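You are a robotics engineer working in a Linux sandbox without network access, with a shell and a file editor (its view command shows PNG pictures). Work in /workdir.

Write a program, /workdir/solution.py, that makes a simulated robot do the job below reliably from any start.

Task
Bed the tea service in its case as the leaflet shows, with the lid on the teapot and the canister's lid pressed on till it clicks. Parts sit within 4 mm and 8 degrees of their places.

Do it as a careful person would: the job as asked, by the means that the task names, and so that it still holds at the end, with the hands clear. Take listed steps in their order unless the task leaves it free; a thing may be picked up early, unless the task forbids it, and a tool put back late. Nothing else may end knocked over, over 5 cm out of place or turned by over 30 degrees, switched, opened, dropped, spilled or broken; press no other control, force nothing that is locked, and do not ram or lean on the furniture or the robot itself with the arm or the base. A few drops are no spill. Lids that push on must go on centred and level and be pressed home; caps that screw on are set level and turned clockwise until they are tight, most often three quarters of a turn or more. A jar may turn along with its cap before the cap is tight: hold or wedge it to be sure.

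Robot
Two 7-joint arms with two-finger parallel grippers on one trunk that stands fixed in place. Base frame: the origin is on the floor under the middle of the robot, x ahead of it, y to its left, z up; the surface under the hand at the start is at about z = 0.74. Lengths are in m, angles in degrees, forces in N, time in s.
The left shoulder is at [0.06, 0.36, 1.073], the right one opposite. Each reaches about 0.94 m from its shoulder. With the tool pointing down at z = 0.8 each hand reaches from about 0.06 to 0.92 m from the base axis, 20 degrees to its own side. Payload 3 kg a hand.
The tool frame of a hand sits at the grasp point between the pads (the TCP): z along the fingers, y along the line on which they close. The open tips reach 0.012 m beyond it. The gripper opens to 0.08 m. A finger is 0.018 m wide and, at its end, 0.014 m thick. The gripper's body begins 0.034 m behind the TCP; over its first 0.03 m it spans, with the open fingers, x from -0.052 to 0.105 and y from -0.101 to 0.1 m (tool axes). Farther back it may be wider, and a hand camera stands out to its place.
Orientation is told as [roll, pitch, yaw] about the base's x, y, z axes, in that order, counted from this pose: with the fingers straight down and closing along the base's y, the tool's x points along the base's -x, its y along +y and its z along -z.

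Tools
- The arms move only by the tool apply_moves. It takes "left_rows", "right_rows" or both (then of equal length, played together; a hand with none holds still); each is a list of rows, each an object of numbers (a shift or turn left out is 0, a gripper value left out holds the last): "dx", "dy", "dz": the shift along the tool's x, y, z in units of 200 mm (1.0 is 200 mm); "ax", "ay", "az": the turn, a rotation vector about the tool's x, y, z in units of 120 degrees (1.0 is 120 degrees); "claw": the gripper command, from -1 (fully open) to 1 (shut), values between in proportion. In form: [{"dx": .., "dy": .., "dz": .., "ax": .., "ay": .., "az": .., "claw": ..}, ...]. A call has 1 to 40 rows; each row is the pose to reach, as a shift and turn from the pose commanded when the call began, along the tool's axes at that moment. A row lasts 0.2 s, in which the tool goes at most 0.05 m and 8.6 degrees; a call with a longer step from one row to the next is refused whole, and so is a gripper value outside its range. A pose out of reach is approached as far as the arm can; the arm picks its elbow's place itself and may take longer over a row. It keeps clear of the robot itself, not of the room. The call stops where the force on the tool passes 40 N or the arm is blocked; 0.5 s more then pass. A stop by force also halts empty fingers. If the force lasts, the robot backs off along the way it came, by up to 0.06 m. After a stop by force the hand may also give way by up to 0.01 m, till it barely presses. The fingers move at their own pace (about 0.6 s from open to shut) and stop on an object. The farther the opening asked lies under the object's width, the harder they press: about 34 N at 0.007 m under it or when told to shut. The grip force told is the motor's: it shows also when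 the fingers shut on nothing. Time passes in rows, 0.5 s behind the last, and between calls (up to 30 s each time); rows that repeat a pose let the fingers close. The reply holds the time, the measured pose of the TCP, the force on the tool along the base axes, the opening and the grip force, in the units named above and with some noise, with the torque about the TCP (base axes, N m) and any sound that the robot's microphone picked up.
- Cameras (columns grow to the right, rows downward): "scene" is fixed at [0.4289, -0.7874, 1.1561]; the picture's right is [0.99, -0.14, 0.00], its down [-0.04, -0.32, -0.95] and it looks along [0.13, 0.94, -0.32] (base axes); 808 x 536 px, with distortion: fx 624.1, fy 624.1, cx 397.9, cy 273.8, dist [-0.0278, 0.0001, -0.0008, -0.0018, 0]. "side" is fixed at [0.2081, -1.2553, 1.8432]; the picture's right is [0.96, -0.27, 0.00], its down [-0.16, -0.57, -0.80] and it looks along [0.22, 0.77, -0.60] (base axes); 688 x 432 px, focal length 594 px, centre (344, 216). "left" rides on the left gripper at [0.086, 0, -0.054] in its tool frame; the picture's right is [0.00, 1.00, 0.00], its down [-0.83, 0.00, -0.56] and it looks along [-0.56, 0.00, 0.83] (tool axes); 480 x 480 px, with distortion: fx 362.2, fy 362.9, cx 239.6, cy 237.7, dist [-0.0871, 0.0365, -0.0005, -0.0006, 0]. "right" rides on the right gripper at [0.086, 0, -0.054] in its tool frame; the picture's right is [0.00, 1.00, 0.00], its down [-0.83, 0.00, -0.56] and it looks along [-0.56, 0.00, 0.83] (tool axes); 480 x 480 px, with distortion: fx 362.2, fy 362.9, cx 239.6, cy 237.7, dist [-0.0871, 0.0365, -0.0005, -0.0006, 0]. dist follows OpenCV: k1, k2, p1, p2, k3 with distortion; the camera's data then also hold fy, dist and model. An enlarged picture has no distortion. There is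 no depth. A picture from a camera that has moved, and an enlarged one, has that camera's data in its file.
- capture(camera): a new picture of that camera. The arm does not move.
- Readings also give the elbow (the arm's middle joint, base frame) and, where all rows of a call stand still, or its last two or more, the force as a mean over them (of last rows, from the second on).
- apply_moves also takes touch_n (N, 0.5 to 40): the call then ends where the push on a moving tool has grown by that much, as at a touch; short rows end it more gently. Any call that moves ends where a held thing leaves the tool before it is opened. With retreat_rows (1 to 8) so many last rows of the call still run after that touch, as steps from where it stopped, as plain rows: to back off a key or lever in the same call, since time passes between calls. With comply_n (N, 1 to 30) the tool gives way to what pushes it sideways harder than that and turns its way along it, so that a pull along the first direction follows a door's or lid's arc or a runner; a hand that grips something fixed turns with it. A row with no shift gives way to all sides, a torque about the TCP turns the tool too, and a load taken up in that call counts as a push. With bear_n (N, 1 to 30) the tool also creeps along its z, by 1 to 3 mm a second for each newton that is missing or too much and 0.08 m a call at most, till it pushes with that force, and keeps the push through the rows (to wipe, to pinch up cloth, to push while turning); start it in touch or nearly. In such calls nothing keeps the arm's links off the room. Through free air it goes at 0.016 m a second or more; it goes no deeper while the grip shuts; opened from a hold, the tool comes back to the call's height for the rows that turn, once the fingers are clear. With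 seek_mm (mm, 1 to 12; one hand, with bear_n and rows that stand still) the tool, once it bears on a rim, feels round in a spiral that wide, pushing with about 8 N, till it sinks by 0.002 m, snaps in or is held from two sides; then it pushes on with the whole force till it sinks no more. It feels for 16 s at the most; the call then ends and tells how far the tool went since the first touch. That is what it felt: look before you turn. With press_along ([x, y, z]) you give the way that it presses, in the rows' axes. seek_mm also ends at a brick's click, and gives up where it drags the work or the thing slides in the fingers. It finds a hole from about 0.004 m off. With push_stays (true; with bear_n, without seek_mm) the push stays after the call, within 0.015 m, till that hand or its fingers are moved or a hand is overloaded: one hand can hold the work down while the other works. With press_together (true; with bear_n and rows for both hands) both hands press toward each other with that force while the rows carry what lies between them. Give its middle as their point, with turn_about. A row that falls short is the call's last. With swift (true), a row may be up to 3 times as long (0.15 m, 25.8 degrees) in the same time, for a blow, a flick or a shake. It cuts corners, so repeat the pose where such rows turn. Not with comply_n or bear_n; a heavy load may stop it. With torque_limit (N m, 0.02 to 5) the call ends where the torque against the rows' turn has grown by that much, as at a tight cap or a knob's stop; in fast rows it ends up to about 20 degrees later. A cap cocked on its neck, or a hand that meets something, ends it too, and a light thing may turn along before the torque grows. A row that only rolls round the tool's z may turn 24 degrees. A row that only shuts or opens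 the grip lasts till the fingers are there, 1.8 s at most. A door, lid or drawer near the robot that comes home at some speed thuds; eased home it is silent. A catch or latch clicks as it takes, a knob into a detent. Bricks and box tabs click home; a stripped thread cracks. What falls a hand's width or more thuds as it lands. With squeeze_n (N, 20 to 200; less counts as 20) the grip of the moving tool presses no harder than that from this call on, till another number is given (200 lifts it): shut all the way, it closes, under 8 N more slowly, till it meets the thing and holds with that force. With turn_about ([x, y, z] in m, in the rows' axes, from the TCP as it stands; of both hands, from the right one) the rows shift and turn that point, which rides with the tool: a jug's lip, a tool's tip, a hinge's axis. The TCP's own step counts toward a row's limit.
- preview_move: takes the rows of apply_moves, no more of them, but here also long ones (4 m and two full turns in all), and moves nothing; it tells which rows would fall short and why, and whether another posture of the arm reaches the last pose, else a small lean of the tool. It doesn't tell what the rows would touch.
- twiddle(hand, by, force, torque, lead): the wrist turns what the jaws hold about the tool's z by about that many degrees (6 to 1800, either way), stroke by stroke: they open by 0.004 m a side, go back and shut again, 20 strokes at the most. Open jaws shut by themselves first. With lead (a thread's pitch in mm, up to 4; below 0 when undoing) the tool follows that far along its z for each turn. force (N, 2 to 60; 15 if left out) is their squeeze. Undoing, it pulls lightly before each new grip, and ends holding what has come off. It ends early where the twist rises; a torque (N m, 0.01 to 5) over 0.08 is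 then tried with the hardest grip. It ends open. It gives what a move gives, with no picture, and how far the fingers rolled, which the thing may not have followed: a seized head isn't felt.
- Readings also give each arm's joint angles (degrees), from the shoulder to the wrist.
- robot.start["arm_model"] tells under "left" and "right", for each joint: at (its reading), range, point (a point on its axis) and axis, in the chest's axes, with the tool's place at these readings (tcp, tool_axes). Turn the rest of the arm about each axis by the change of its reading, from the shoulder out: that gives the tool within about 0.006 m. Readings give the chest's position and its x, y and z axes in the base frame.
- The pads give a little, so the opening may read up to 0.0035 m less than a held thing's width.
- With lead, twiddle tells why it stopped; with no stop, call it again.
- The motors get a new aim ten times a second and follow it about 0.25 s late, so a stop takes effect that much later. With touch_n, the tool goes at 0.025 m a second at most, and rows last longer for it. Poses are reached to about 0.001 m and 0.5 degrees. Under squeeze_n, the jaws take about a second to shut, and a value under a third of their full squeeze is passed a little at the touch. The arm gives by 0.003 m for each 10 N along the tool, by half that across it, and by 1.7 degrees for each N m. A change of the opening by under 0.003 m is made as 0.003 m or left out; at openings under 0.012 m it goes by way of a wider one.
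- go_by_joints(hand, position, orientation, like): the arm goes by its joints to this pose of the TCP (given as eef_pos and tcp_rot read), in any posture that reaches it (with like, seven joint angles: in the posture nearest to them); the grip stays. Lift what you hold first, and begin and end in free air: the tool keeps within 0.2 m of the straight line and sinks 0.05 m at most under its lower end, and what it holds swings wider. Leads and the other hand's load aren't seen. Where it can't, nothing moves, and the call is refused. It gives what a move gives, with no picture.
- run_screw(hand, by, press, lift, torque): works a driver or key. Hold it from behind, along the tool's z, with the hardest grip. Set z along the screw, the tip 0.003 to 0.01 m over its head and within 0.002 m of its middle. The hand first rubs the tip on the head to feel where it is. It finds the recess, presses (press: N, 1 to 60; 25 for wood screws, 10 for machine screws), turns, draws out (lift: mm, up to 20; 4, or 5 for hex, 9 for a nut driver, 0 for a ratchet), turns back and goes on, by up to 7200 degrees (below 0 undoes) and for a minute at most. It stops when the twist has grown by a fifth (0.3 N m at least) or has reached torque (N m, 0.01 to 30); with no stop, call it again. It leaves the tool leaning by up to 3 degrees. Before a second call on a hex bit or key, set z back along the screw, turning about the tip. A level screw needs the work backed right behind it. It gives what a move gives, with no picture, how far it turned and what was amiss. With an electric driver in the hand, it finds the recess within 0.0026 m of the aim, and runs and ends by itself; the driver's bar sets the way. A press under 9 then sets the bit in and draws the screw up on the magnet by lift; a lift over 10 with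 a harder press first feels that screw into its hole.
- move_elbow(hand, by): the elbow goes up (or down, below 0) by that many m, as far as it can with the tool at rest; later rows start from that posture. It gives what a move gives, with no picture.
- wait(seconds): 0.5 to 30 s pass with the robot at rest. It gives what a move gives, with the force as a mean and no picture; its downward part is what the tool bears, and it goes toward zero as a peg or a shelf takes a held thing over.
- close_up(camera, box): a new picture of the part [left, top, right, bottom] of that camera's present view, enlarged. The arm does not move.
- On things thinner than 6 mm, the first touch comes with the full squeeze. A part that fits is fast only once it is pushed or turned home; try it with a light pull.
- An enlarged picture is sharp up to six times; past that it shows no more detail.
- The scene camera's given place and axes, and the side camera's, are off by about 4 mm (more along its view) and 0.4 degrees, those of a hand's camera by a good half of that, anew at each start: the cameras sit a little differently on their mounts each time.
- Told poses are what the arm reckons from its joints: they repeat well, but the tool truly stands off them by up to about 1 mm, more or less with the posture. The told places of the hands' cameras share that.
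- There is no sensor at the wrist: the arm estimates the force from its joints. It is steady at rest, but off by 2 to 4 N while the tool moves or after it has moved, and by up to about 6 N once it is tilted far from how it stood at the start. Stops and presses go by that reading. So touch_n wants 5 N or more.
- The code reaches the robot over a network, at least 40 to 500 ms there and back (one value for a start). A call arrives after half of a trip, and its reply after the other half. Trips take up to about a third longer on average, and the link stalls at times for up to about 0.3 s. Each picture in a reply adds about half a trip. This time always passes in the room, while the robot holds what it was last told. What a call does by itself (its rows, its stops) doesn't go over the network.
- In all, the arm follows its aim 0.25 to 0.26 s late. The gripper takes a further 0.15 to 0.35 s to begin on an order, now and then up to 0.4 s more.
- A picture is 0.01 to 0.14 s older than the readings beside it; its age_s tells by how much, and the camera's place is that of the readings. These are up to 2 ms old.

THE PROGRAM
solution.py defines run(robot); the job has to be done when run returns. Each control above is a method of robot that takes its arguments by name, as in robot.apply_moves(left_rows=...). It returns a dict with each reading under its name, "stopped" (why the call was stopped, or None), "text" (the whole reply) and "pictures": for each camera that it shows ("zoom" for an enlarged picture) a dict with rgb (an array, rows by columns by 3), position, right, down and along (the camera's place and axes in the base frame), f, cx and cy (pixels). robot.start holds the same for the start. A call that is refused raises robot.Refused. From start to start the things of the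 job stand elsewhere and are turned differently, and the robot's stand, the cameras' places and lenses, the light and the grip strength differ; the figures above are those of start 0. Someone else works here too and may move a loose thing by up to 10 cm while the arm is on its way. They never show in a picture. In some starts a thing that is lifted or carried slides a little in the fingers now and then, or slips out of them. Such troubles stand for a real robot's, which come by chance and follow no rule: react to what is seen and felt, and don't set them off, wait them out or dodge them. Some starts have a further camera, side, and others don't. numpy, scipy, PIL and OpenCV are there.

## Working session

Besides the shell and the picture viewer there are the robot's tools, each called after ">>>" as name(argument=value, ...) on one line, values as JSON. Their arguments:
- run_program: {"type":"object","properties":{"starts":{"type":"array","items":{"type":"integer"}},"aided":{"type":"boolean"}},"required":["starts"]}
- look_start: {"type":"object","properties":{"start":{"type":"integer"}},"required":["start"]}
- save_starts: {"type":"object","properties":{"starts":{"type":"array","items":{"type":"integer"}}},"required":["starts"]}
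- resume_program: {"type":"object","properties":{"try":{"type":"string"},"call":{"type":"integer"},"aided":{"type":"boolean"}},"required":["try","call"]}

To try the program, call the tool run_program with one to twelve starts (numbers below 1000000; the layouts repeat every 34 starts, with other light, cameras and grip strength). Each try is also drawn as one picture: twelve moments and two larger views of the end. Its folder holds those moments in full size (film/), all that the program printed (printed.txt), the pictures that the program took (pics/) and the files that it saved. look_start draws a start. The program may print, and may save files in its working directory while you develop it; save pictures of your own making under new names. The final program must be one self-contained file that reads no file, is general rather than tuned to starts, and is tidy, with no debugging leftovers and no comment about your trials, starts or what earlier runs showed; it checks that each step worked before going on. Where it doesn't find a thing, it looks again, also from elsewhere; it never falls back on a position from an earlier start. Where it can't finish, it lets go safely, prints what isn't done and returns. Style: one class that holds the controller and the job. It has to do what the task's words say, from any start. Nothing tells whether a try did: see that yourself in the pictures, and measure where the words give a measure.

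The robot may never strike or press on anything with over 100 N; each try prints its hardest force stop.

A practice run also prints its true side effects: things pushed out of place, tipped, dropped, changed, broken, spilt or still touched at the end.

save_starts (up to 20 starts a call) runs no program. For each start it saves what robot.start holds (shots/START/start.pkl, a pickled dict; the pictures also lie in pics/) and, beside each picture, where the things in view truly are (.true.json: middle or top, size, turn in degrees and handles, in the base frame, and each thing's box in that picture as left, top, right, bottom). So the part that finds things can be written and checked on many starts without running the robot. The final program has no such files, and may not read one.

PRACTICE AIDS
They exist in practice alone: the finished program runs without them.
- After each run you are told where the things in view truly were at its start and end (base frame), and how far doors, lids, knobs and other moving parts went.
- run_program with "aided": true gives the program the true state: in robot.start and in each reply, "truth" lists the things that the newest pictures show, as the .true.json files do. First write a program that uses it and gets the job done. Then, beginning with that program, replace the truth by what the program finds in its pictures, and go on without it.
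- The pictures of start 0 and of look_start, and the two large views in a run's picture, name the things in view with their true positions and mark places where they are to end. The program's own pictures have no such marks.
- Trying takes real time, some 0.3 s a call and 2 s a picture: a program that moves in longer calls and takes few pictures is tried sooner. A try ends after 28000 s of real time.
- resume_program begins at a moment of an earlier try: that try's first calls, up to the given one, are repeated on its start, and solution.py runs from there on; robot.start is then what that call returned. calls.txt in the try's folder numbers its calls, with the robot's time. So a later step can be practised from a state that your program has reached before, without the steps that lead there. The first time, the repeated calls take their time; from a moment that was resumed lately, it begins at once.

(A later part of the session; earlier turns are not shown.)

View /workdir/view/sheet0.png

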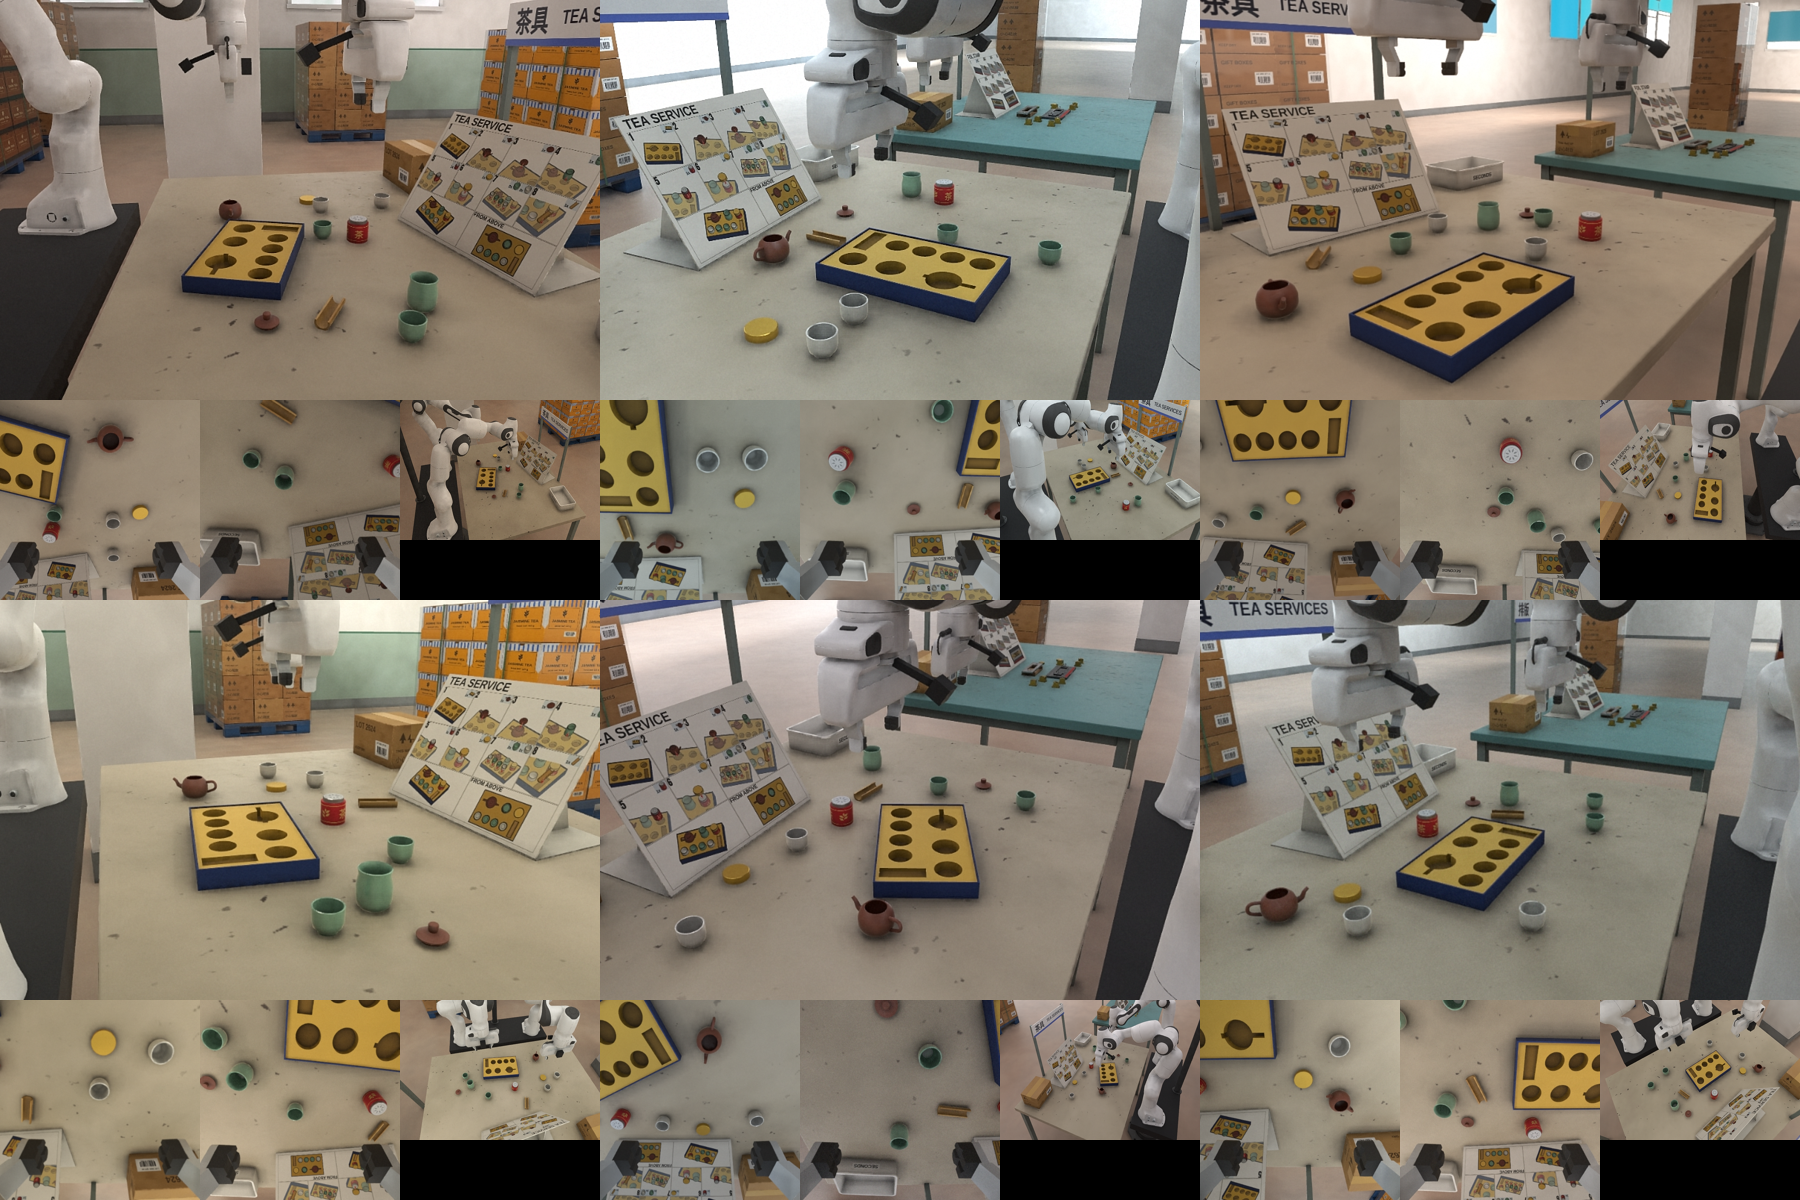

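View /workdir/view/sheet6.png

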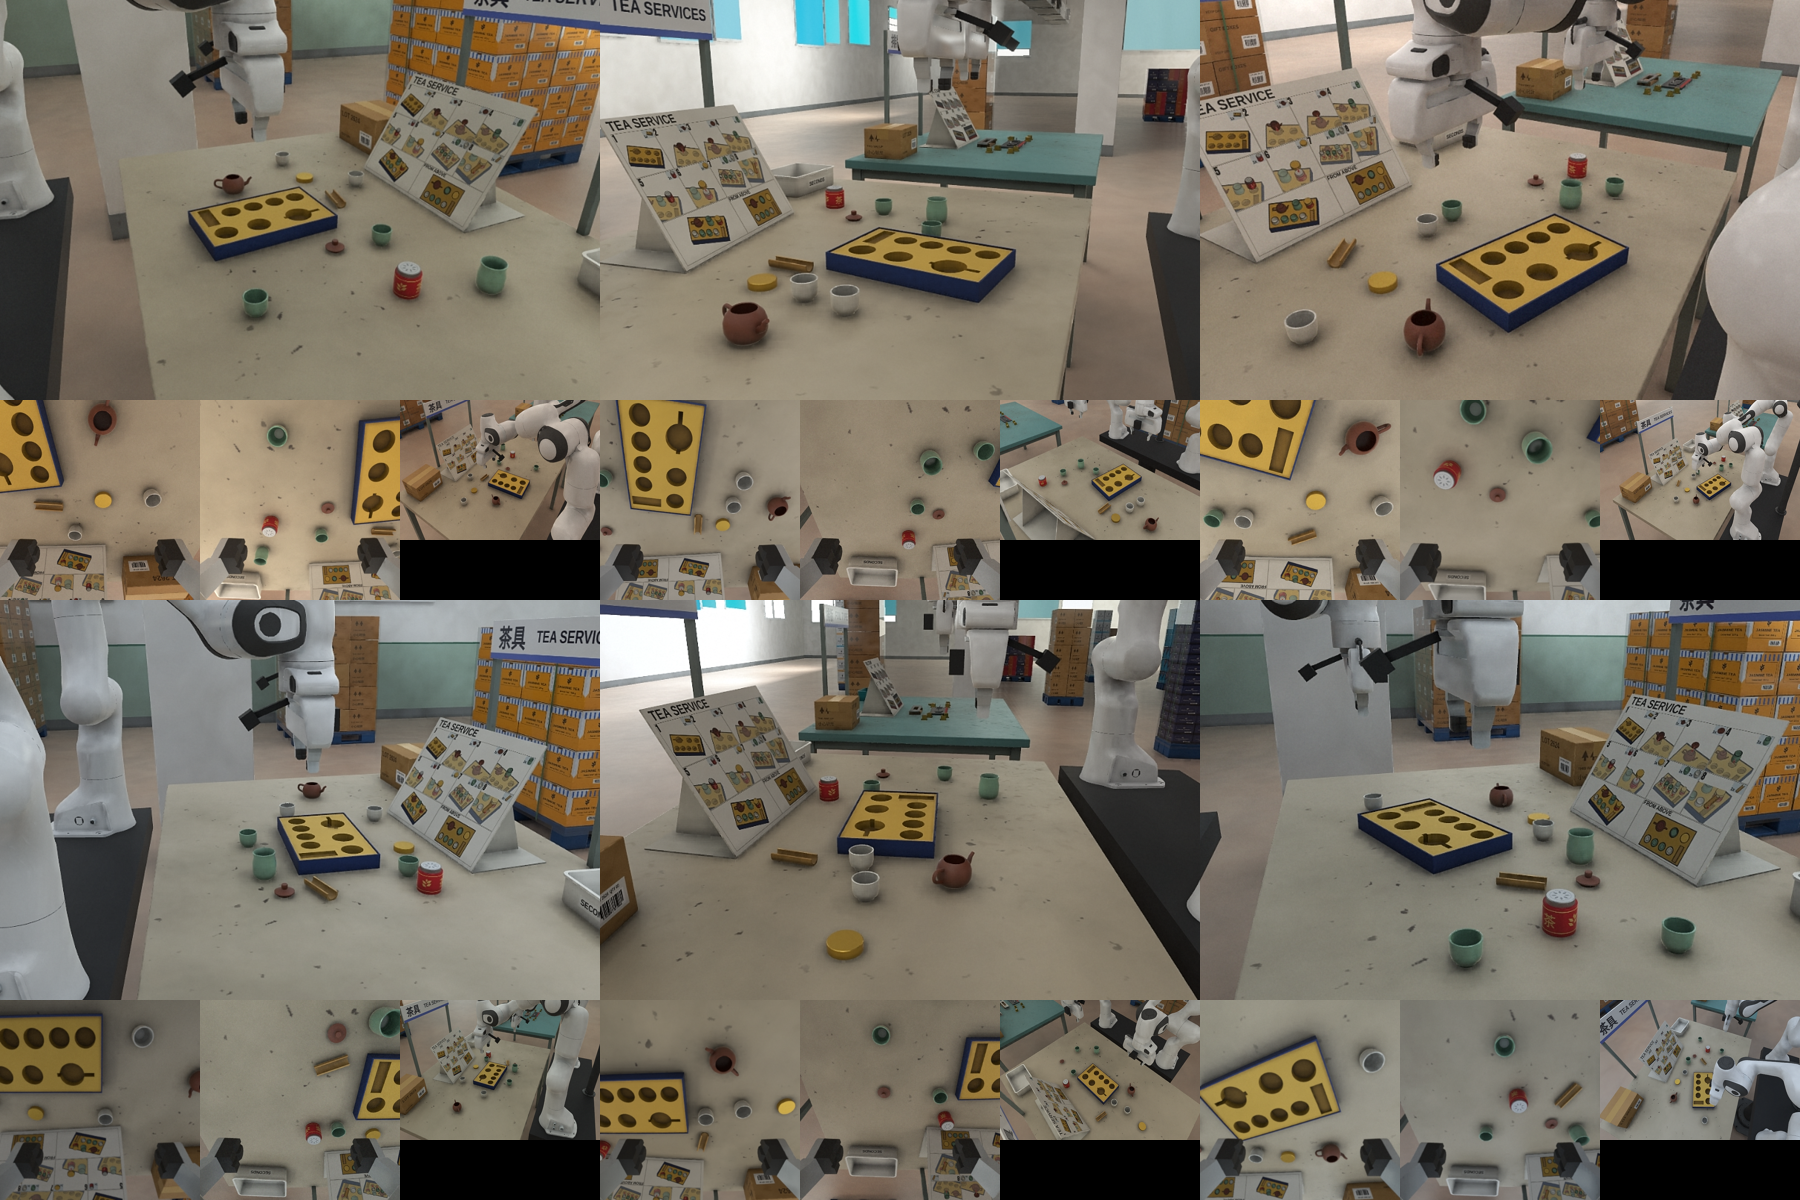

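```bash
cd /workdir; python3 -c "
import pickle,json,numpy as np,collections
S=collections.defaultdict(list)
for s in range(34):
    names={}
    for c in ['scene','left','right','side']:
        try: t=json.load(open(f'shots/{s}/pics/000_{c}.true.json'))['things']
        except: continue
        for x in t: names[(x['name'],tuple(x['centre']))]=x
    cs=[x for x in names.values() if x['name']=='tea service case'][0]
    print(s,len(names),cs['centre'],cs['yaw'], sorted(set(x['name'] for x in names.values())-{'tea service case','clay teapot','clay teapot lid','celadon pitcher','tasting cup','sealed tea canister','bamboo scoop','tea canister lid'}))
    for x in names.values(): S[(x['name'],tuple(x['size']),x['tilt'],tuple(x['foot_top_z']))].append(x['centre'])
for k,v in S.items(): v=np.array(v); print(k,len(v),v.min(0),v.max(0))
"
```

```text
0 11 [0.458, 0.08, 0.756] 73.0 []
1 11 [0.505, 0.115, 0.756] -1.0 []
2 11 [0.543, 0.332, 0.756] 92.0 []
3 11 [0.44, -0.055, 0.756] -96.0 []
4 11 [0.522, 0.066, 0.756] 116.0 []
5 11 [0.59, 0.0, 0.756] -90.0 []
6 11 [0.587, 0.017, 0.756] -174.0 []
7 11 [0.568, 0.075, 0.756] -8.0 []
8 11 [0.441, 0.041, 0.756] 72.0 []
9 11 [0.59, 0.1, 0.756] -90.0 []
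10 11 [0.614, 0.078, 0.756] -89.0 []
11 11 [0.608, 0.19, 0.756] 112.0 []
12 11 [0.544, -0.018, 0.756] -101.0 []
13 11 [0.59, 0.15, 0.756] -90.0 []
14 11 [0.571, 0.146, 0.756] 71.0 []
15 11 [0.614, 0.003, 0.756] -91.0 []
16 11 [0.557, -0.041, 0.756] 35.0 []
17 11 [0.644, 0.087, 0.756] -102.0 []
18 11 [0.478, 0.015, 0.756] 84.0 []
19 12 [0.445, 0.08, 0.756] -95.0 ['leaflet']
20 11 [0.437, 0.017, 0.756] -42.0 []
21 11 [0.606, 0.015, 0.756] -8.0 []
22 11 [0.467, 0.135, 0.756] 109.0 []
23 12 [0.394, 0.059, 0.756] 172.0 ['leaflet']
24 11 [0.45, -0.071, 0.756] 166.0 []
25 11 [0.447, 0.111, 0.756] -82.0 []
26 11 [0.591, -0.003, 0.756] -82.0 []
27 11 [0.411, 0.055, 0.756] 178.0 []
28 11 [0.651, 0.016, 0.756] -88.0 []
29 11 [0.69, 0.069, 0.756] -90.0 []
30 11 [0.59, 0.0, 0.756] -90.0 []
31 11 [0.462, 0.053, 0.756] -9.0 []
32 11 [0.652, 0.024, 0.756] -93.0 []
33 11 [0.59, 0.0, 0.756] -90.0 []
('tea service case', (0.29, 0.18, 0.033), 0, (0.74, 0.773)) 34 [ 0.394 -0.071  0.756] [0.69  0.332 0.756]
('clay teapot', (0.102, 0.057, 0.043), 0, (0.74, 0.783)) 34 [0.405 0.074 0.762] [0.848 0.505 0.762]
('clay teapot lid', (0.04, 0.04, 0.023), 0, (0.74, 0.763)) 34 [ 0.36  -0.409  0.751] [0.822 0.252 0.751]
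('celadon pitcher', (0.05, 0.049, 0.056), 0, (0.74, 0.796)) 34 [ 0.404 -0.444  0.768] [0.899 0.044 0.768]
('tasting cup', (0.043, 0.042, 0.035), 0, (0.74, 0.775)) 136 [ 0.306 -0.398  0.758] [0.906 0.492 0.758]
('sealed tea canister', (0.048, 0.048, 0.052), 0, (0.74, 0.792)) 34 [ 0.351 -0.412  0.766] [0.924 0.156 0.766]
('bamboo scoop', (0.026, 0.08, 0.016), 0, (0.74, 0.756)) 34 [ 0.411 -0.289  0.748] [0.898 0.35  0.748]
('tea canister lid', (0.049, 0.049, 0.013), 0, (0.74, 0.753)) 34 [0.545 0.008 0.746] [0.885 0.536 0.746]
('leaflet', (0.42, 0.193, 0.265), 0, (0.74, 1.005)) 2 [ 0.933 -0.057  0.873] [0.944 0.051 0.873]
```

```bash
cd /workdir; cat > solution.py <<'EOF'
import numpy as np, pickle, math
from scipy.spatial.transform import Rotation as Rot
from PIL import Image
R0=np.diag([-1.,1,-1])
def rot(rpy): return Rot.from_euler('xyz',rpy,degrees=True).as_matrix()@R0
class C:
    def __init__(s,r):
        s.r=r; s.last=r.start
        s.p={h:np.array(r.start[h+'_eef_pos']) for h in('left','right')}
        s.R={h:rot(r.start[h+'_tcp_rot']) for h in('left','right')}
    def go(s,h,p,R,**k):
        d=s.R[h].T@(np.array(p)-s.p[h]); a=Rot.from_matrix(s.R[h].T@R).as_rotvec(degrees=True)
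        n=max(1,math.ceil(np.linalg.norm(d)/0.04),math.ceil(np.linalg.norm(a)/8))
        rows=[dict(zip(('dx','dy','dz','ax','ay','az'),map(float,np.r_[d/0.2,a/120]*(i+1)/n))) for i in range(n)]
        s.last=s.r.apply_moves(**{h+'_rows':rows},**k)
        s.p[h]=np.array(p,float); s.R[h]=R
        print(s.last['text']); print(list(s.last['pictures']), s.last['stopped'], p)
def run(robot):
    c=C(robot)
    print([x for x in dir(robot) if not x.startswith('_')])
    c.go('right',[0.45,-0.4,1.05],rot([0,0,0]))
    c.go('left',[0.66,0.09,1.08],rot([0,-21,10]))
    r=robot.capture(camera='left'); print(r['text'])
    Image.fromarray(r['pictures']['left']['rgb']).save('L0.png')
    k=0
    for y in (60,160,260):
        for x in (40,170,300):
            r=robot.close_up(camera='left',box=[x,y,x+140,y+120])
            Image.fromarray(r['pictures']['zoom']['rgb']).save(f'Z{k}.png');k+=1
    print(r['text'],{k:v for k,v in r['pictures']['zoom'].items() if k!='rgb'},r['pictures']['zoom']['rgb'].shape)
    r=robot.close_up(camera='scene',box=[530,140,808,390])
    Image.fromarray(r['pictures']['zoom']['rgb']).save(f'S.png')
EOF
```

```text
(no output)
```

>>> run_program(starts=[0])

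```text
start 0: the program ran to its end; ended at 12 s after 13 calls; force stops 0; side effects: none; picture: runs/003_start0/film.png
truly, at the start (base frame, m): tea service case middle [0.458, 0.08, 0.756], turned 73.0 degrees; clay teapot middle [0.419, 0.336, 0.762], turned -88.0 degrees; clay teapot lid middle [0.471, -0.158, 0.751], turned -59.0 degrees; celadon pitcher middle [0.735, -0.142, 0.768], turned 77.0 degrees; tasting cup middle [0.828, 0.361, 0.758], turned 142.0 degrees; tasting cup middle [0.628, 0.18, 0.758], turned 79.0 degrees; tasting cup middle [0.685, -0.223, 0.758], turned -157.0 degrees; tasting cup middle [0.657, 0.352, 0.758], turned -123.0 degrees; sealed tea canister middle [0.704, 0.156, 0.766], turned 38.0 degrees; bamboo scoop middle [0.576, -0.148, 0.748], turned -31.0 degrees; tea canister lid middle [0.636, 0.436, 0.746], turned -113.0 degrees
truly, at the end (base frame, m): tea service case middle [0.458, 0.08, 0.756], turned 73.0 degrees; clay teapot middle [0.419, 0.336, 0.762], turned -88.0 degrees; clay teapot lid middle [0.471, -0.158, 0.751], turned -59.0 degrees; celadon pitcher middle [0.735, -0.142, 0.768], turned 77.0 degrees; tasting cup middle [0.828, 0.361, 0.758], turned 142.0 degrees; tasting cup middle [0.628, 0.18, 0.758], turned 79.0 degrees; tasting cup middle [0.685, -0.223, 0.758], turned -157.0 degrees; tasting cup middle [0.657, 0.352, 0.758], turned -123.0 degrees; sealed tea canister middle [0.704, 0.156, 0.766], turned 38.0 degrees; bamboo scoop middle [0.576, -0.148, 0.748], turned -31.0 degrees; tea canister lid middle [0.636, 0.436, 0.746], turned -113.0 degrees; leaflet middle [0.984, 0.085, 0.873], turned -75.0 degrees
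['Refused', 'start']
t: 3.3
left_eef_pos: [0.4301, 0.3098, 1.0512]
left_tcp_rot: [0.0, 0.0, 0.1]
left_wrist_force: [0.0, -0.1, 0.5]
left_moment: [-0.01, -0.05, -0.05]
left_gripper_width: 0.08
left_gripper_force: 0.1
left_joint angles: [4.0, -29.8, 3.6, 151.2, 2.1, 58.5, 6.1]
left_elbow: [-0.0261, 0.361, 1.3878]
right_eef_pos: [0.4508, -0.3995, 1.0503]
right_tcp_rot: [0.0, 0.0, 0.0]
right_wrist_force: [0.8, -0.2, 0.0]
right_moment: [-0.04, 0.0, 0.03]
right_gripper_width: 0.08
right_gripper_force: 0.0
right_joint angles: [3.8, -26.2, -9.1, 148.2, -4.8, 57.7, -1.9]
right_elbow: [-0.0049, -0.3768, 1.393]
right joints allow a turn about the tool's z of: [170.0, -250.0]
chest position: [-0.0002, -0.0001, 1.073]
chest axes: [[1.0, 0.0, 0.0001], [0.0, 1.0, 0.0], [-0.0001, 0.0, 1.0]]
[] None [0.45, -0.4, 1.05]
t: 5.7
left_eef_pos: [0.6601, 0.0897, 1.0798]
left_tcp_rot: [-0.1, -21.0, 10.0]
left_wrist_force: [-1.9, -0.3, -0.2]
left_moment: [0.0, -0.02, -0.22]
left_gripper_width: 0.08
left_gripper_force: 0.0
left_joint angles: [8.8, 11.3, 18.7, 108.4, -22.4, 45.8, 50.2]
left_elbow: [0.1929, 0.313, 1.3669]
right_eef_pos: [0.4506, -0.3993, 1.0504]
right_tcp_rot: [0.0, -0.1, 0.0]
right_wrist_force: [0.3, 0.1, 0.8]
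right_moment: [0.01, -0.03, 0.0]
right_gripper_width: 0.08
right_gripper_force: 0.0
right_joint angles: [3.7, -26.2, -9.1, 148.3, -4.8, 57.7, -1.9]
right_elbow: [-0.006, -0.3771, 1.392]
left joints allow a turn about the tool's z of: [280.0, -70.0]
chest position: [-0.0003, 0.0001, 1.073]
chest axes: [[1.0, 0.0, 0.0001], [0.0, 1.0, -0.0002], [-0.0001, 0.0002, 1.0]]
[] None [0.66, 0.09, 1.08]
taken
3.26 times; it has an f, cx and cy of its own {'position': array([0.562 , 0.0721, 1.1001]), 'right': array([-0.1723,  0.985 , -0.001 ]), 'down': array([0.5627, 0.0993, 0.8207]), 'along': array([ 0.8085,  0.1408, -0.5715]), 'f': 1180.6, 'cx': -197.5, 'cy': -36.7, 'age_s': 0.05} (480, 480, 3)
```

```bash
cd /workdir; ls -R runs | head -60; cat runs/003_start0/calls.txt; python3 -c "
from PIL import Image
W=Image.new('RGB',(1440,1440))
for k in range(9): W.paste(Image.open(f'runs/003_start0/Z{k}.png'),((k%3)*480,(k//3)*480))
W.save('view/leaf.png')"
```

```text
runs:
003_start0

runs/003_start0:
L0.png
S.png
Z0.png
Z1.png
Z2.png
Z3.png
Z4.png
Z5.png
Z6.png
Z7.png
Z8.png
calls.txt
film
film.png
pics
printed.txt
solution.py

runs/003_start0/film:
00_0s.png
01_0s.png
02_6s.png
03_6s.png
04_6s.png
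05_6s.png
06_11s.png
07_11s.png
08_11s.png
09_11s.png
10_12s.png
11_12s.png

runs/003_start0/pics:
000_left.json
000_left.png
000_right.json
000_right.png
000_scene.json
000_scene.png
000_side.json
000_side.png
004_left.json
004_left.png
005_zoom.json
005_zoom.png
006_zoom.json
006_zoom.png
007_zoom.json
007_zoom.png
008_zoom.json
008_zoom.png
009_zoom.json
009_zoom.png
010_zoom.json
010_zoom.png
011_zoom.json
1 3.3 s apply_moves
2 5.7 s apply_moves
3 6.0 s capture
4 6.6 s close_up
5 7.2 s close_up
6 7.8 s close_up
7 8.4 s close_up
8 9.0 s close_up
9 9.6 s close_up
10 10.2 s close_up
11 10.8 s close_up
12 11.4 s close_up
13 12.0 s close_up
```

View /workdir/view/leaf.png

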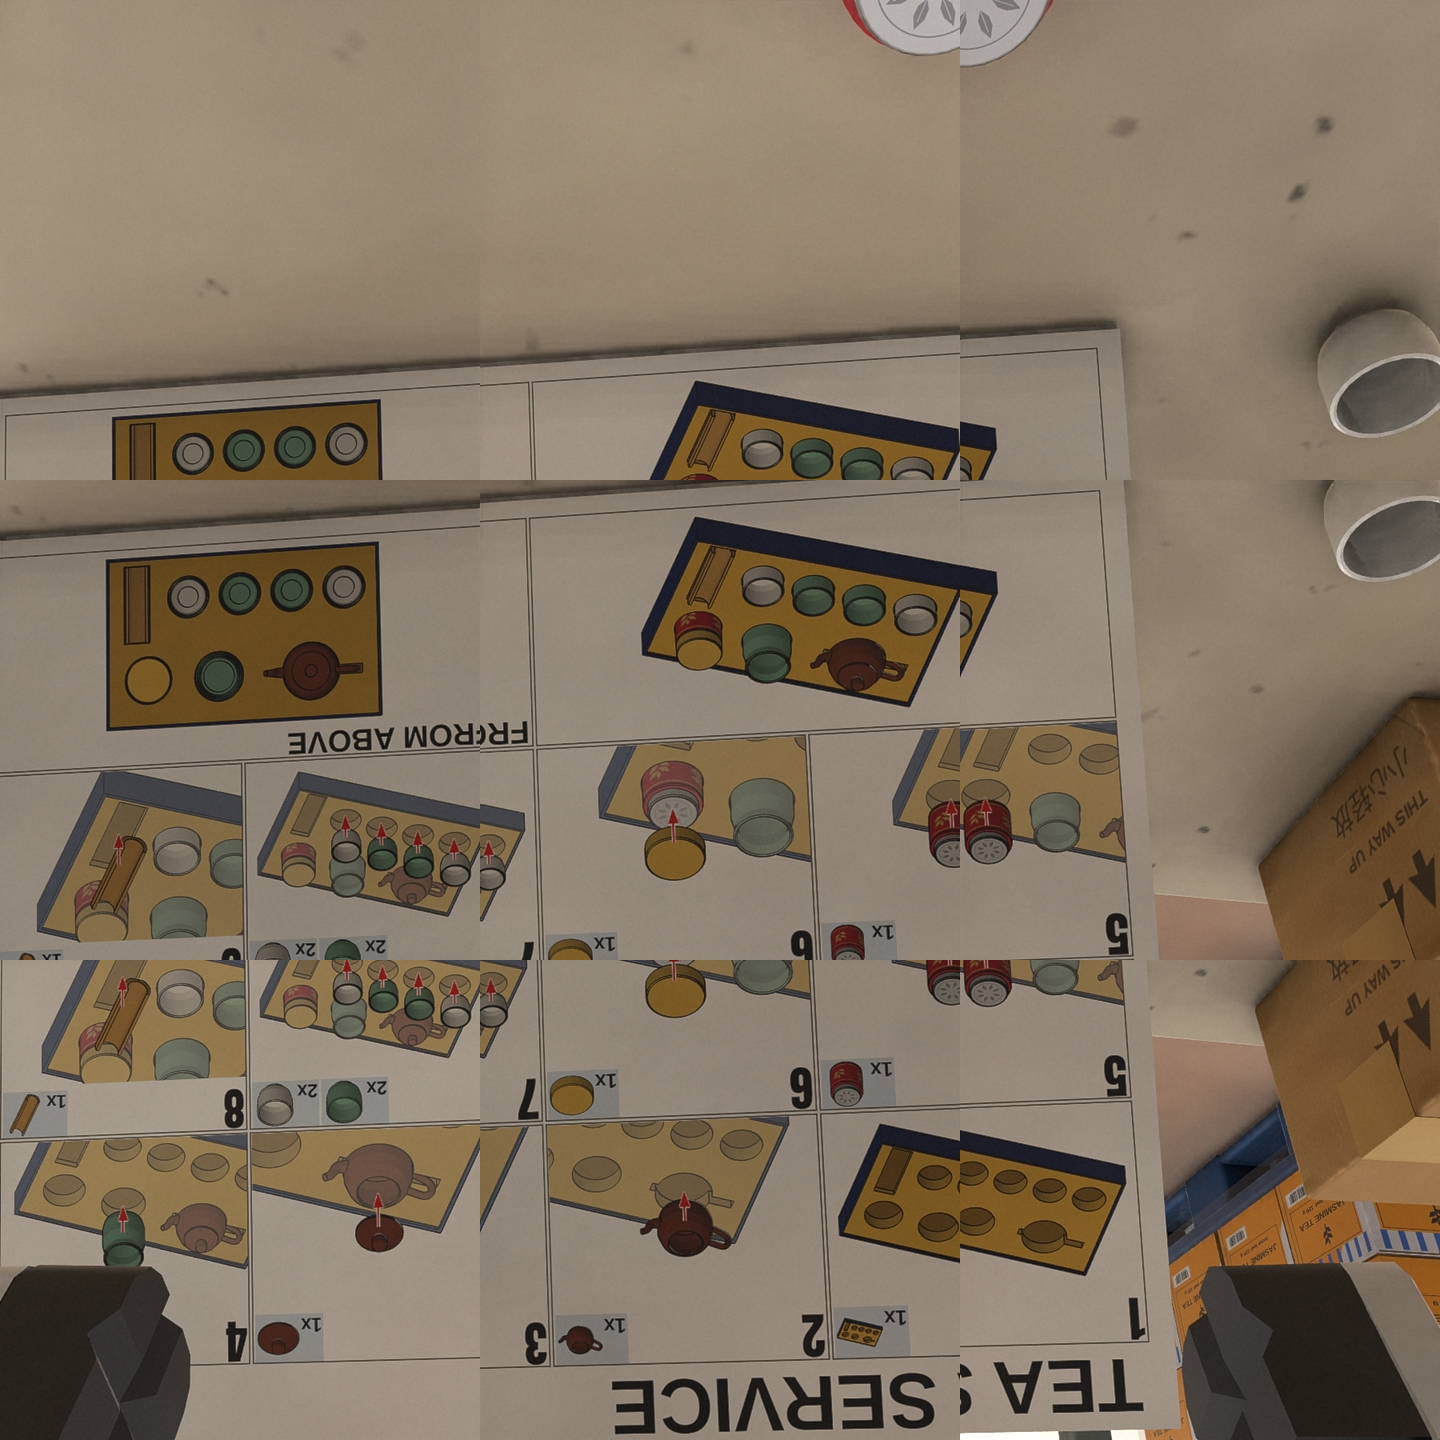

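```bash
cd /workdir; cat > tools/leaf.py <<'EOF'
import pickle,json,numpy as np,cv2
from PIL import Image
# match the leaflet by SIFT against a reference and rectify
ref=np.array(Image.open('runs/003_start0/L0.png'))[::-1,::-1].copy()
ref=cv2.resize(ref,None,fx=2,fy=2,interpolation=cv2.INTER_CUBIC)
Image.fromarray(ref).save('view/ref.png')
sift=cv2.SIFT_create()
m=np.zeros(ref.shape[:2],np.uint8); m[220:640,220:900]=255
k0,d0=sift.detectAndCompute(cv2.cvtColor(ref,cv2.COLOR_RGB2GRAY),m)
W=Image.new('RGB',(1800,1400))
for s in range(34):
    d=pickle.load(open(f'shots/{s}/start.pkl','rb'))
    best=None
    for c,p in d['pictures'].items():
        im=cv2.resize(p['rgb'],None,fx=2,fy=2,interpolation=cv2.INTER_CUBIC)
        k,dd=sift.detectAndCompute(cv2.cvtColor(im,cv2.COLOR_RGB2GRAY),None)
        ms=[a for a,b in cv2.BFMatcher().knnMatch(d0,dd,k=2) if a.distance<.8*b.distance]
        if len(ms)<8: continue
        H,inl=cv2.findHomography(np.float32([k[a.trainIdx].pt for a in ms]),np.float32([k0[a.queryIdx].pt for a in ms]),cv2.RANSAC,4)
        if H is None: continue
        w=cv2.warpPerspective(im,H,(960,960))[450:650,620:920]
        sc=inl.sum()*((w.sum(2)>0).mean()>.9)
        if best is None or sc>best[0]: best=(sc,w,c)
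    if best: 
        w=best[1].copy(); cv2.putText(w,f'{s} {best[2]}',(5,15),0,.5,(255,0,0),1)
        W.paste(Image.fromarray(w),((s%6)*300,(s//6)*200))
W.crop((0,0,1800,1200)).save('view/leafs.png')
EOF
python3 tools/leaf.py
```

```text
(no output)
```

View /workdir/view/leafs.png

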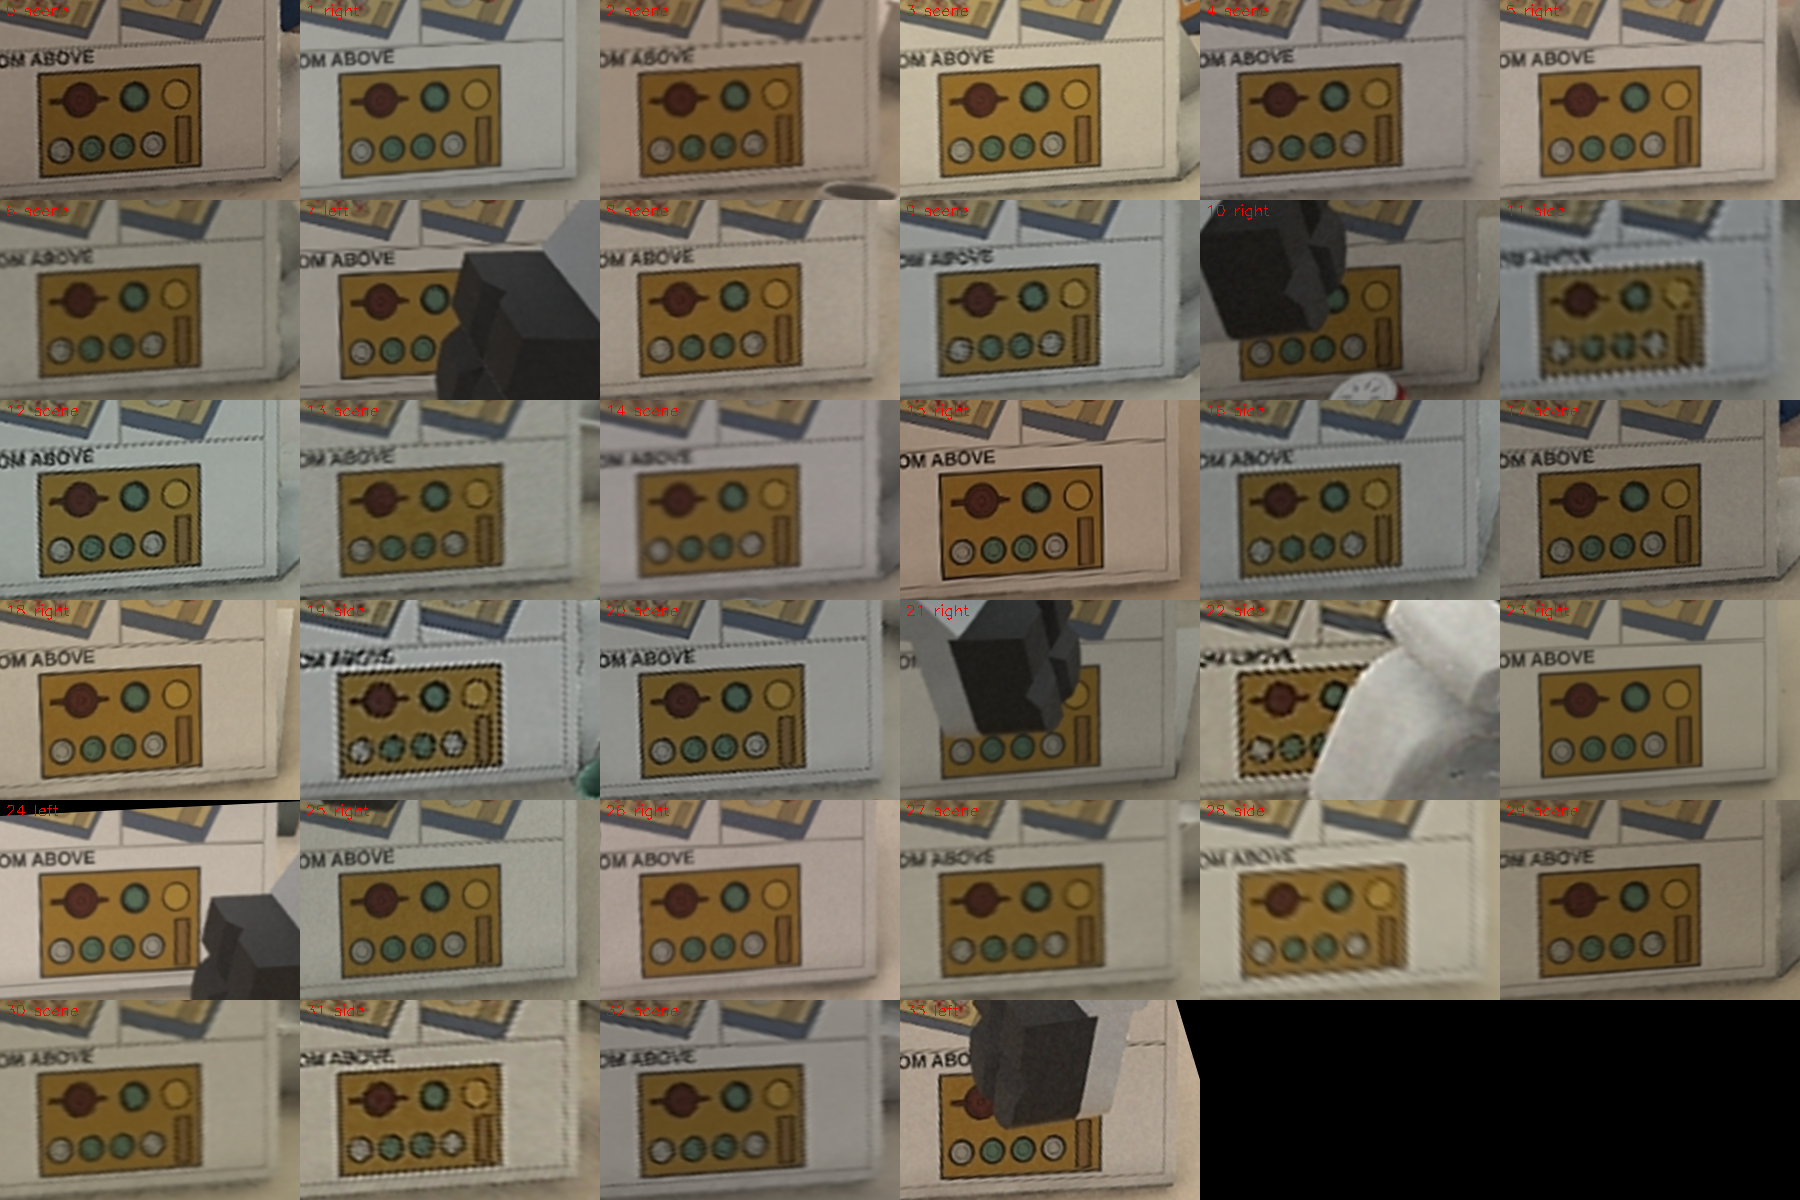

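```bash
cd /workdir; cat > solution.py <<'EOF'
import numpy as np, pickle, math
from scipy.spatial.transform import Rotation as Rot
from PIL import Image
R0=np.diag([-1.,1,-1])
def rot(rpy): return Rot.from_euler('xyz',rpy,degrees=True).as_matrix()@R0
CAM=np.array([0.086,0,-0.054]); AL=np.array([-0.5623,0,0.827])
class C:
    def __init__(s,r):
        s.r=r; s.last=r.start; s.pics={}
        s.p={h:np.array(r.start[h+'_eef_pos']) for h in('left','right')}
        s.R={h:rot(r.start[h+'_tcp_rot']) for h in('left','right')}
    def go(s,h,p,R,**k):
        d=s.R[h].T@(np.array(p)-s.p[h]); a=Rot.from_matrix(s.R[h].T@R).as_rotvec(degrees=True)
        n=max(1,math.ceil(np.linalg.norm(d)/0.04),math.ceil(np.linalg.norm(a)/8))
        rows=[dict(zip(('dx','dy','dz','ax','ay','az'),map(float,np.r_[d/0.2,a/120]*(i+1)/n))) for i in range(n)]
        s.last=s.r.apply_moves(**{h+'_rows':rows},**k)
        s.p[h]=np.array(p,float); s.R[h]=R
        print(h,np.round(p,4),s.last[h+'_eef_pos'],s.last[h+'_tcp_rot'],s.last['stopped'],[l for l in s.last['text'].split('\n') if not l.startswith(('left','right','chest','t:'))])
    def aim(s,h,t,dist,rpy):
        R=rot(rpy); p=np.array(t)-R@(CAM+AL*dist); s.go(h,p,R)
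    def shot(s,n,cam,box=None):
        r=s.r.capture(camera=cam) if box is None else s.r.close_up(camera=cam,box=[int(b) for b in box])
        p=list(r['pictures'].values())[0]; s.pics[n]=dict(p,reply={k:v for k,v in r.items() if k!='pictures'})
        Image.fromarray(p['rgb']).save(n+'.png')
def proj(p,X):
    d=np.array(X)-p['position']; z=d@p['along']; return p['cx']+p['f']*(d@p['right'])/z,p['cy']+p['f']*(d@p['down'])/z,p['f']/z
def run(robot):
    c=C(robot)
    T={'pot':[0.419,0.336,0.762],'plid':[0.471,-0.158,0.751],'pitcher':[0.735,-0.142,0.768],'gcup':[0.685,-0.223,0.758],'wcup':[0.657,0.352,0.758],'can':[0.704,0.156,0.766],'scoop':[0.576,-0.148,0.748],'clid':[0.636,0.436,0.746]}
    sc=robot.start['pictures']['scene']
    c.go('right',[0.55,-0.25,0.95],rot([0,0,0]))
    for nm,yaw in (('a',-8),('b',82)):
        c.go('right',[0.55,-0.1,0.95],rot([0,0,yaw]))
        u,v,k=proj(sc,[0.53,-0.1,1.0]); c.shot('hand_'+nm,'scene',[u-170,v-110,u+170,v+110])
        u,v,k=proj(sc,[0.55,-0.1,0.965]); c.shot('fing_'+nm,'scene',[u-68,v-45,u+68,v+45])
    for n,t in T.items():
        h='left' if t[1]>0 else 'right'
        o='right' if h=='left' else 'left'
        c.go(o,[0.4,0.4 if o=='left' else -0.4,1.05],rot([0,0,0]))
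        w=85 if n in('pot','scoop') else 50
        for tag,rpy,d in (('top',[0,34.2,0],0.26),('side',[0,-25,0],0.26)):
            if n=='pot' and tag=='side': rpy=[0,-20,2]; d=0.25
            c.aim(h,t,d,rpy); c.shot(n+'_'+tag,h,[240-w,238-w,240+w,238+w])
        c.go(h,c.p[h]+[0,0,0.08],rot([0,0,0]))
    c.go('right',[0.4,-0.4,1.05],rot([0,0,0]))
    for i,(rpy,d) in enumerate((([0,34.2,-17],0.34),([0,0,-17],0.36),([0,0,-90],0.36),([0,10,30],0.36))):
        c.aim('left',[0.458,0.08,0.773],d,rpy); c.shot(f'case{i}','left')
        for j,(x,y) in enumerate(((50,110),(240,110),(50,200),(240,200))):
            c.shot(f'case{i}_{j}','left',[x,y,x+190,y+190])
    pickle.dump(c.pics,open('pics.pkl','wb'))
EOF
```

```text
(no output)
```

>>> run_program(starts=[0], aided=true)

```text
start 0: the program ran to its end; ended at 125 s after 80 calls; force stops 0; side effects: none; picture: runs/004_start0/film.png
truly, at the start (base frame, m): tea service case middle [0.458, 0.08, 0.756], turned 73.0 degrees; clay teapot middle [0.419, 0.336, 0.762], turned -88.0 degrees; clay teapot lid middle [0.471, -0.158, 0.751], turned -59.0 degrees; celadon pitcher middle [0.735, -0.142, 0.768], turned 77.0 degrees; tasting cup middle [0.828, 0.361, 0.758], turned 142.0 degrees; tasting cup middle [0.628, 0.18, 0.758], turned 79.0 degrees; tasting cup middle [0.685, -0.223, 0.758], turned -157.0 degrees; tasting cup middle [0.657, 0.352, 0.758], turned -123.0 degrees; sealed tea canister middle [0.704, 0.156, 0.766], turned 38.0 degrees; bamboo scoop middle [0.576, -0.148, 0.748], turned -31.0 degrees; tea canister lid middle [0.636, 0.436, 0.746], turned -113.0 degrees
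truly, at the end (base frame, m): tea service case middle [0.458, 0.08, 0.756], turned 73.0 degrees; clay teapot middle [0.419, 0.336, 0.762], turned -88.0 degrees; clay teapot lid middle [0.471, -0.158, 0.751], turned -59.0 degrees; celadon pitcher middle [0.735, -0.142, 0.768], turned 77.0 degrees; tasting cup middle [0.828, 0.361, 0.758], turned 142.0 degrees; tasting cup middle [0.628, 0.18, 0.758], turned 79.0 degrees; tasting cup middle [0.685, -0.223, 0.758], turned -157.0 degrees; tasting cup middle [0.657, 0.352, 0.758], turned -123.0 degrees; sealed tea canister middle [0.704, 0.156, 0.766], turned 38.0 degrees; bamboo scoop middle [0.576, -0.148, 0.748], turned -31.0 degrees; tea canister lid middle [0.636, 0.436, 0.746], turned -113.0 degrees
-0.1] None []
right [ 0.3484 -0.158   0.8715] [0.3483, -0.1595, 0.8724] [0.2, -25.4, 0.0] None []
right [ 0.3484 -0.158   0.9515] [0.3485, -0.1582, 0.9505] [-0.1, -0.1, 0.2] None []
left [0.4  0.4  1.05] [0.463, 0.4, 1.0383] [-0.3, 11.6, -0.3] None []
right [ 0.7757 -0.142   0.935 ] [0.7189, -0.1446, 0.937] [0.2, 29.6, -0.1] None []
right [ 0.6124 -0.142   0.8885] [0.5596, -0.1444, 0.8773] [0.1, -29.7, 0.2] None []
right [ 0.6124 -0.142   0.9685] [0.5529, -0.1446, 0.957] [0.0, -4.7, -0.1] None []
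left [0.4  0.4  1.05] [0.4633, 0.3999, 1.0379] [-0.3, 11.6, -0.3] None []
right [ 0.7257 -0.223   0.925 ] [0.6695, -0.2246, 0.9235] [0.1, 29.4, 0.1] None []
right [ 0.5624 -0.223   0.8785] [0.5108, -0.2257, 0.8633] [0.3, -29.7, -0.2] None []
right [ 0.5624 -0.223   0.9585] [0.5047, -0.2253, 0.9436] [-0.1, -4.7, 0.0] None []
right [ 0.4  -0.4   1.05] [0.3344, -0.4018, 1.0213] [0.2, -5.0, 0.1] None []
left [0.6977 0.352  0.925 ] [0.7026, 0.3553, 0.8736] [-0.1, 42.5, -0.5] None []
left [0.5344 0.352  0.8785] [0.5352, 0.3556, 0.851] [-0.4, -16.6, -0.5] None []
left [0.5344 0.352  0.9585] [0.5473, 0.3568, 0.9303] [-0.3, 8.4, -0.4] None []
right [ 0.4  -0.4   1.05] [0.3352, -0.4016, 1.0214] [0.0, -4.8, 0.1] None []
left [0.7447 0.156  0.933 ] [0.7102, 0.1964, 0.8861] [-0.2, 35.7, -0.5] None []
left [0.5814 0.156  0.8865] [0.5453, 0.1991, 0.8447] [-0.2, -23.4, -0.3] None []
left [0.5814 0.156  0.9665] [0.5481, 0.1986, 0.9246] [-0.2, 1.8, -0.3] None []
left [0.4  0.4  1.05] [0.3709, 0.4432, 1.0118] [-0.5, 1.5, -0.4] None []
right [ 0.6167 -0.148   0.915 ] [0.5622, -0.15, 0.9039] [-0.2, 29.7, -0.1] None []
right [ 0.4534 -0.148   0.8685] [0.403, -0.1502, 0.8456] [-0.1, -29.8, 0.1] None []
right [ 0.4534 -0.148   0.9485] [0.3965, -0.1501, 0.9246] [-0.1, -4.5, -0.1] None []
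right [ 0.4  -0.4   1.05] [0.335, -0.4018, 1.0216] [0.2, -4.7, 0.1] None []
left [0.6767 0.436  0.913 ] [0.6428, 0.4774, 0.8672] [-0.4, 36.1, -0.6] None []
left [0.5134 0.436  0.8665] [0.4791, 0.4777, 0.8258] [-0.3, -23.4, -0.4] None []
left [0.5134 0.436  0.9465] [0.4811, 0.4791, 0.9052] [-0.3, 1.8, -0.4] None []
right [ 0.4  -0.4   1.05] [0.3351, -0.4023, 1.0216] [-0.1, -4.6, -0.1] None []
left [0.4969 0.0681 1.02  ] [0.464, 0.111, 0.9809] [-0.4, 35.6, -17.6] None []
left [0.3467 0.114  1.0167] [0.3144, 0.1587, 0.9822] [-1.0, 1.3, -17.5] None []
left [0.458  0.1964 1.0167] [0.4256, 0.2397, 0.9778] [-1.5, -0.2, -90.3] None []
left [0.3954 0.0438 1.0332] [0.3625, 0.0878, 0.9967] [0.6, 11.8, 30.0] None []
```

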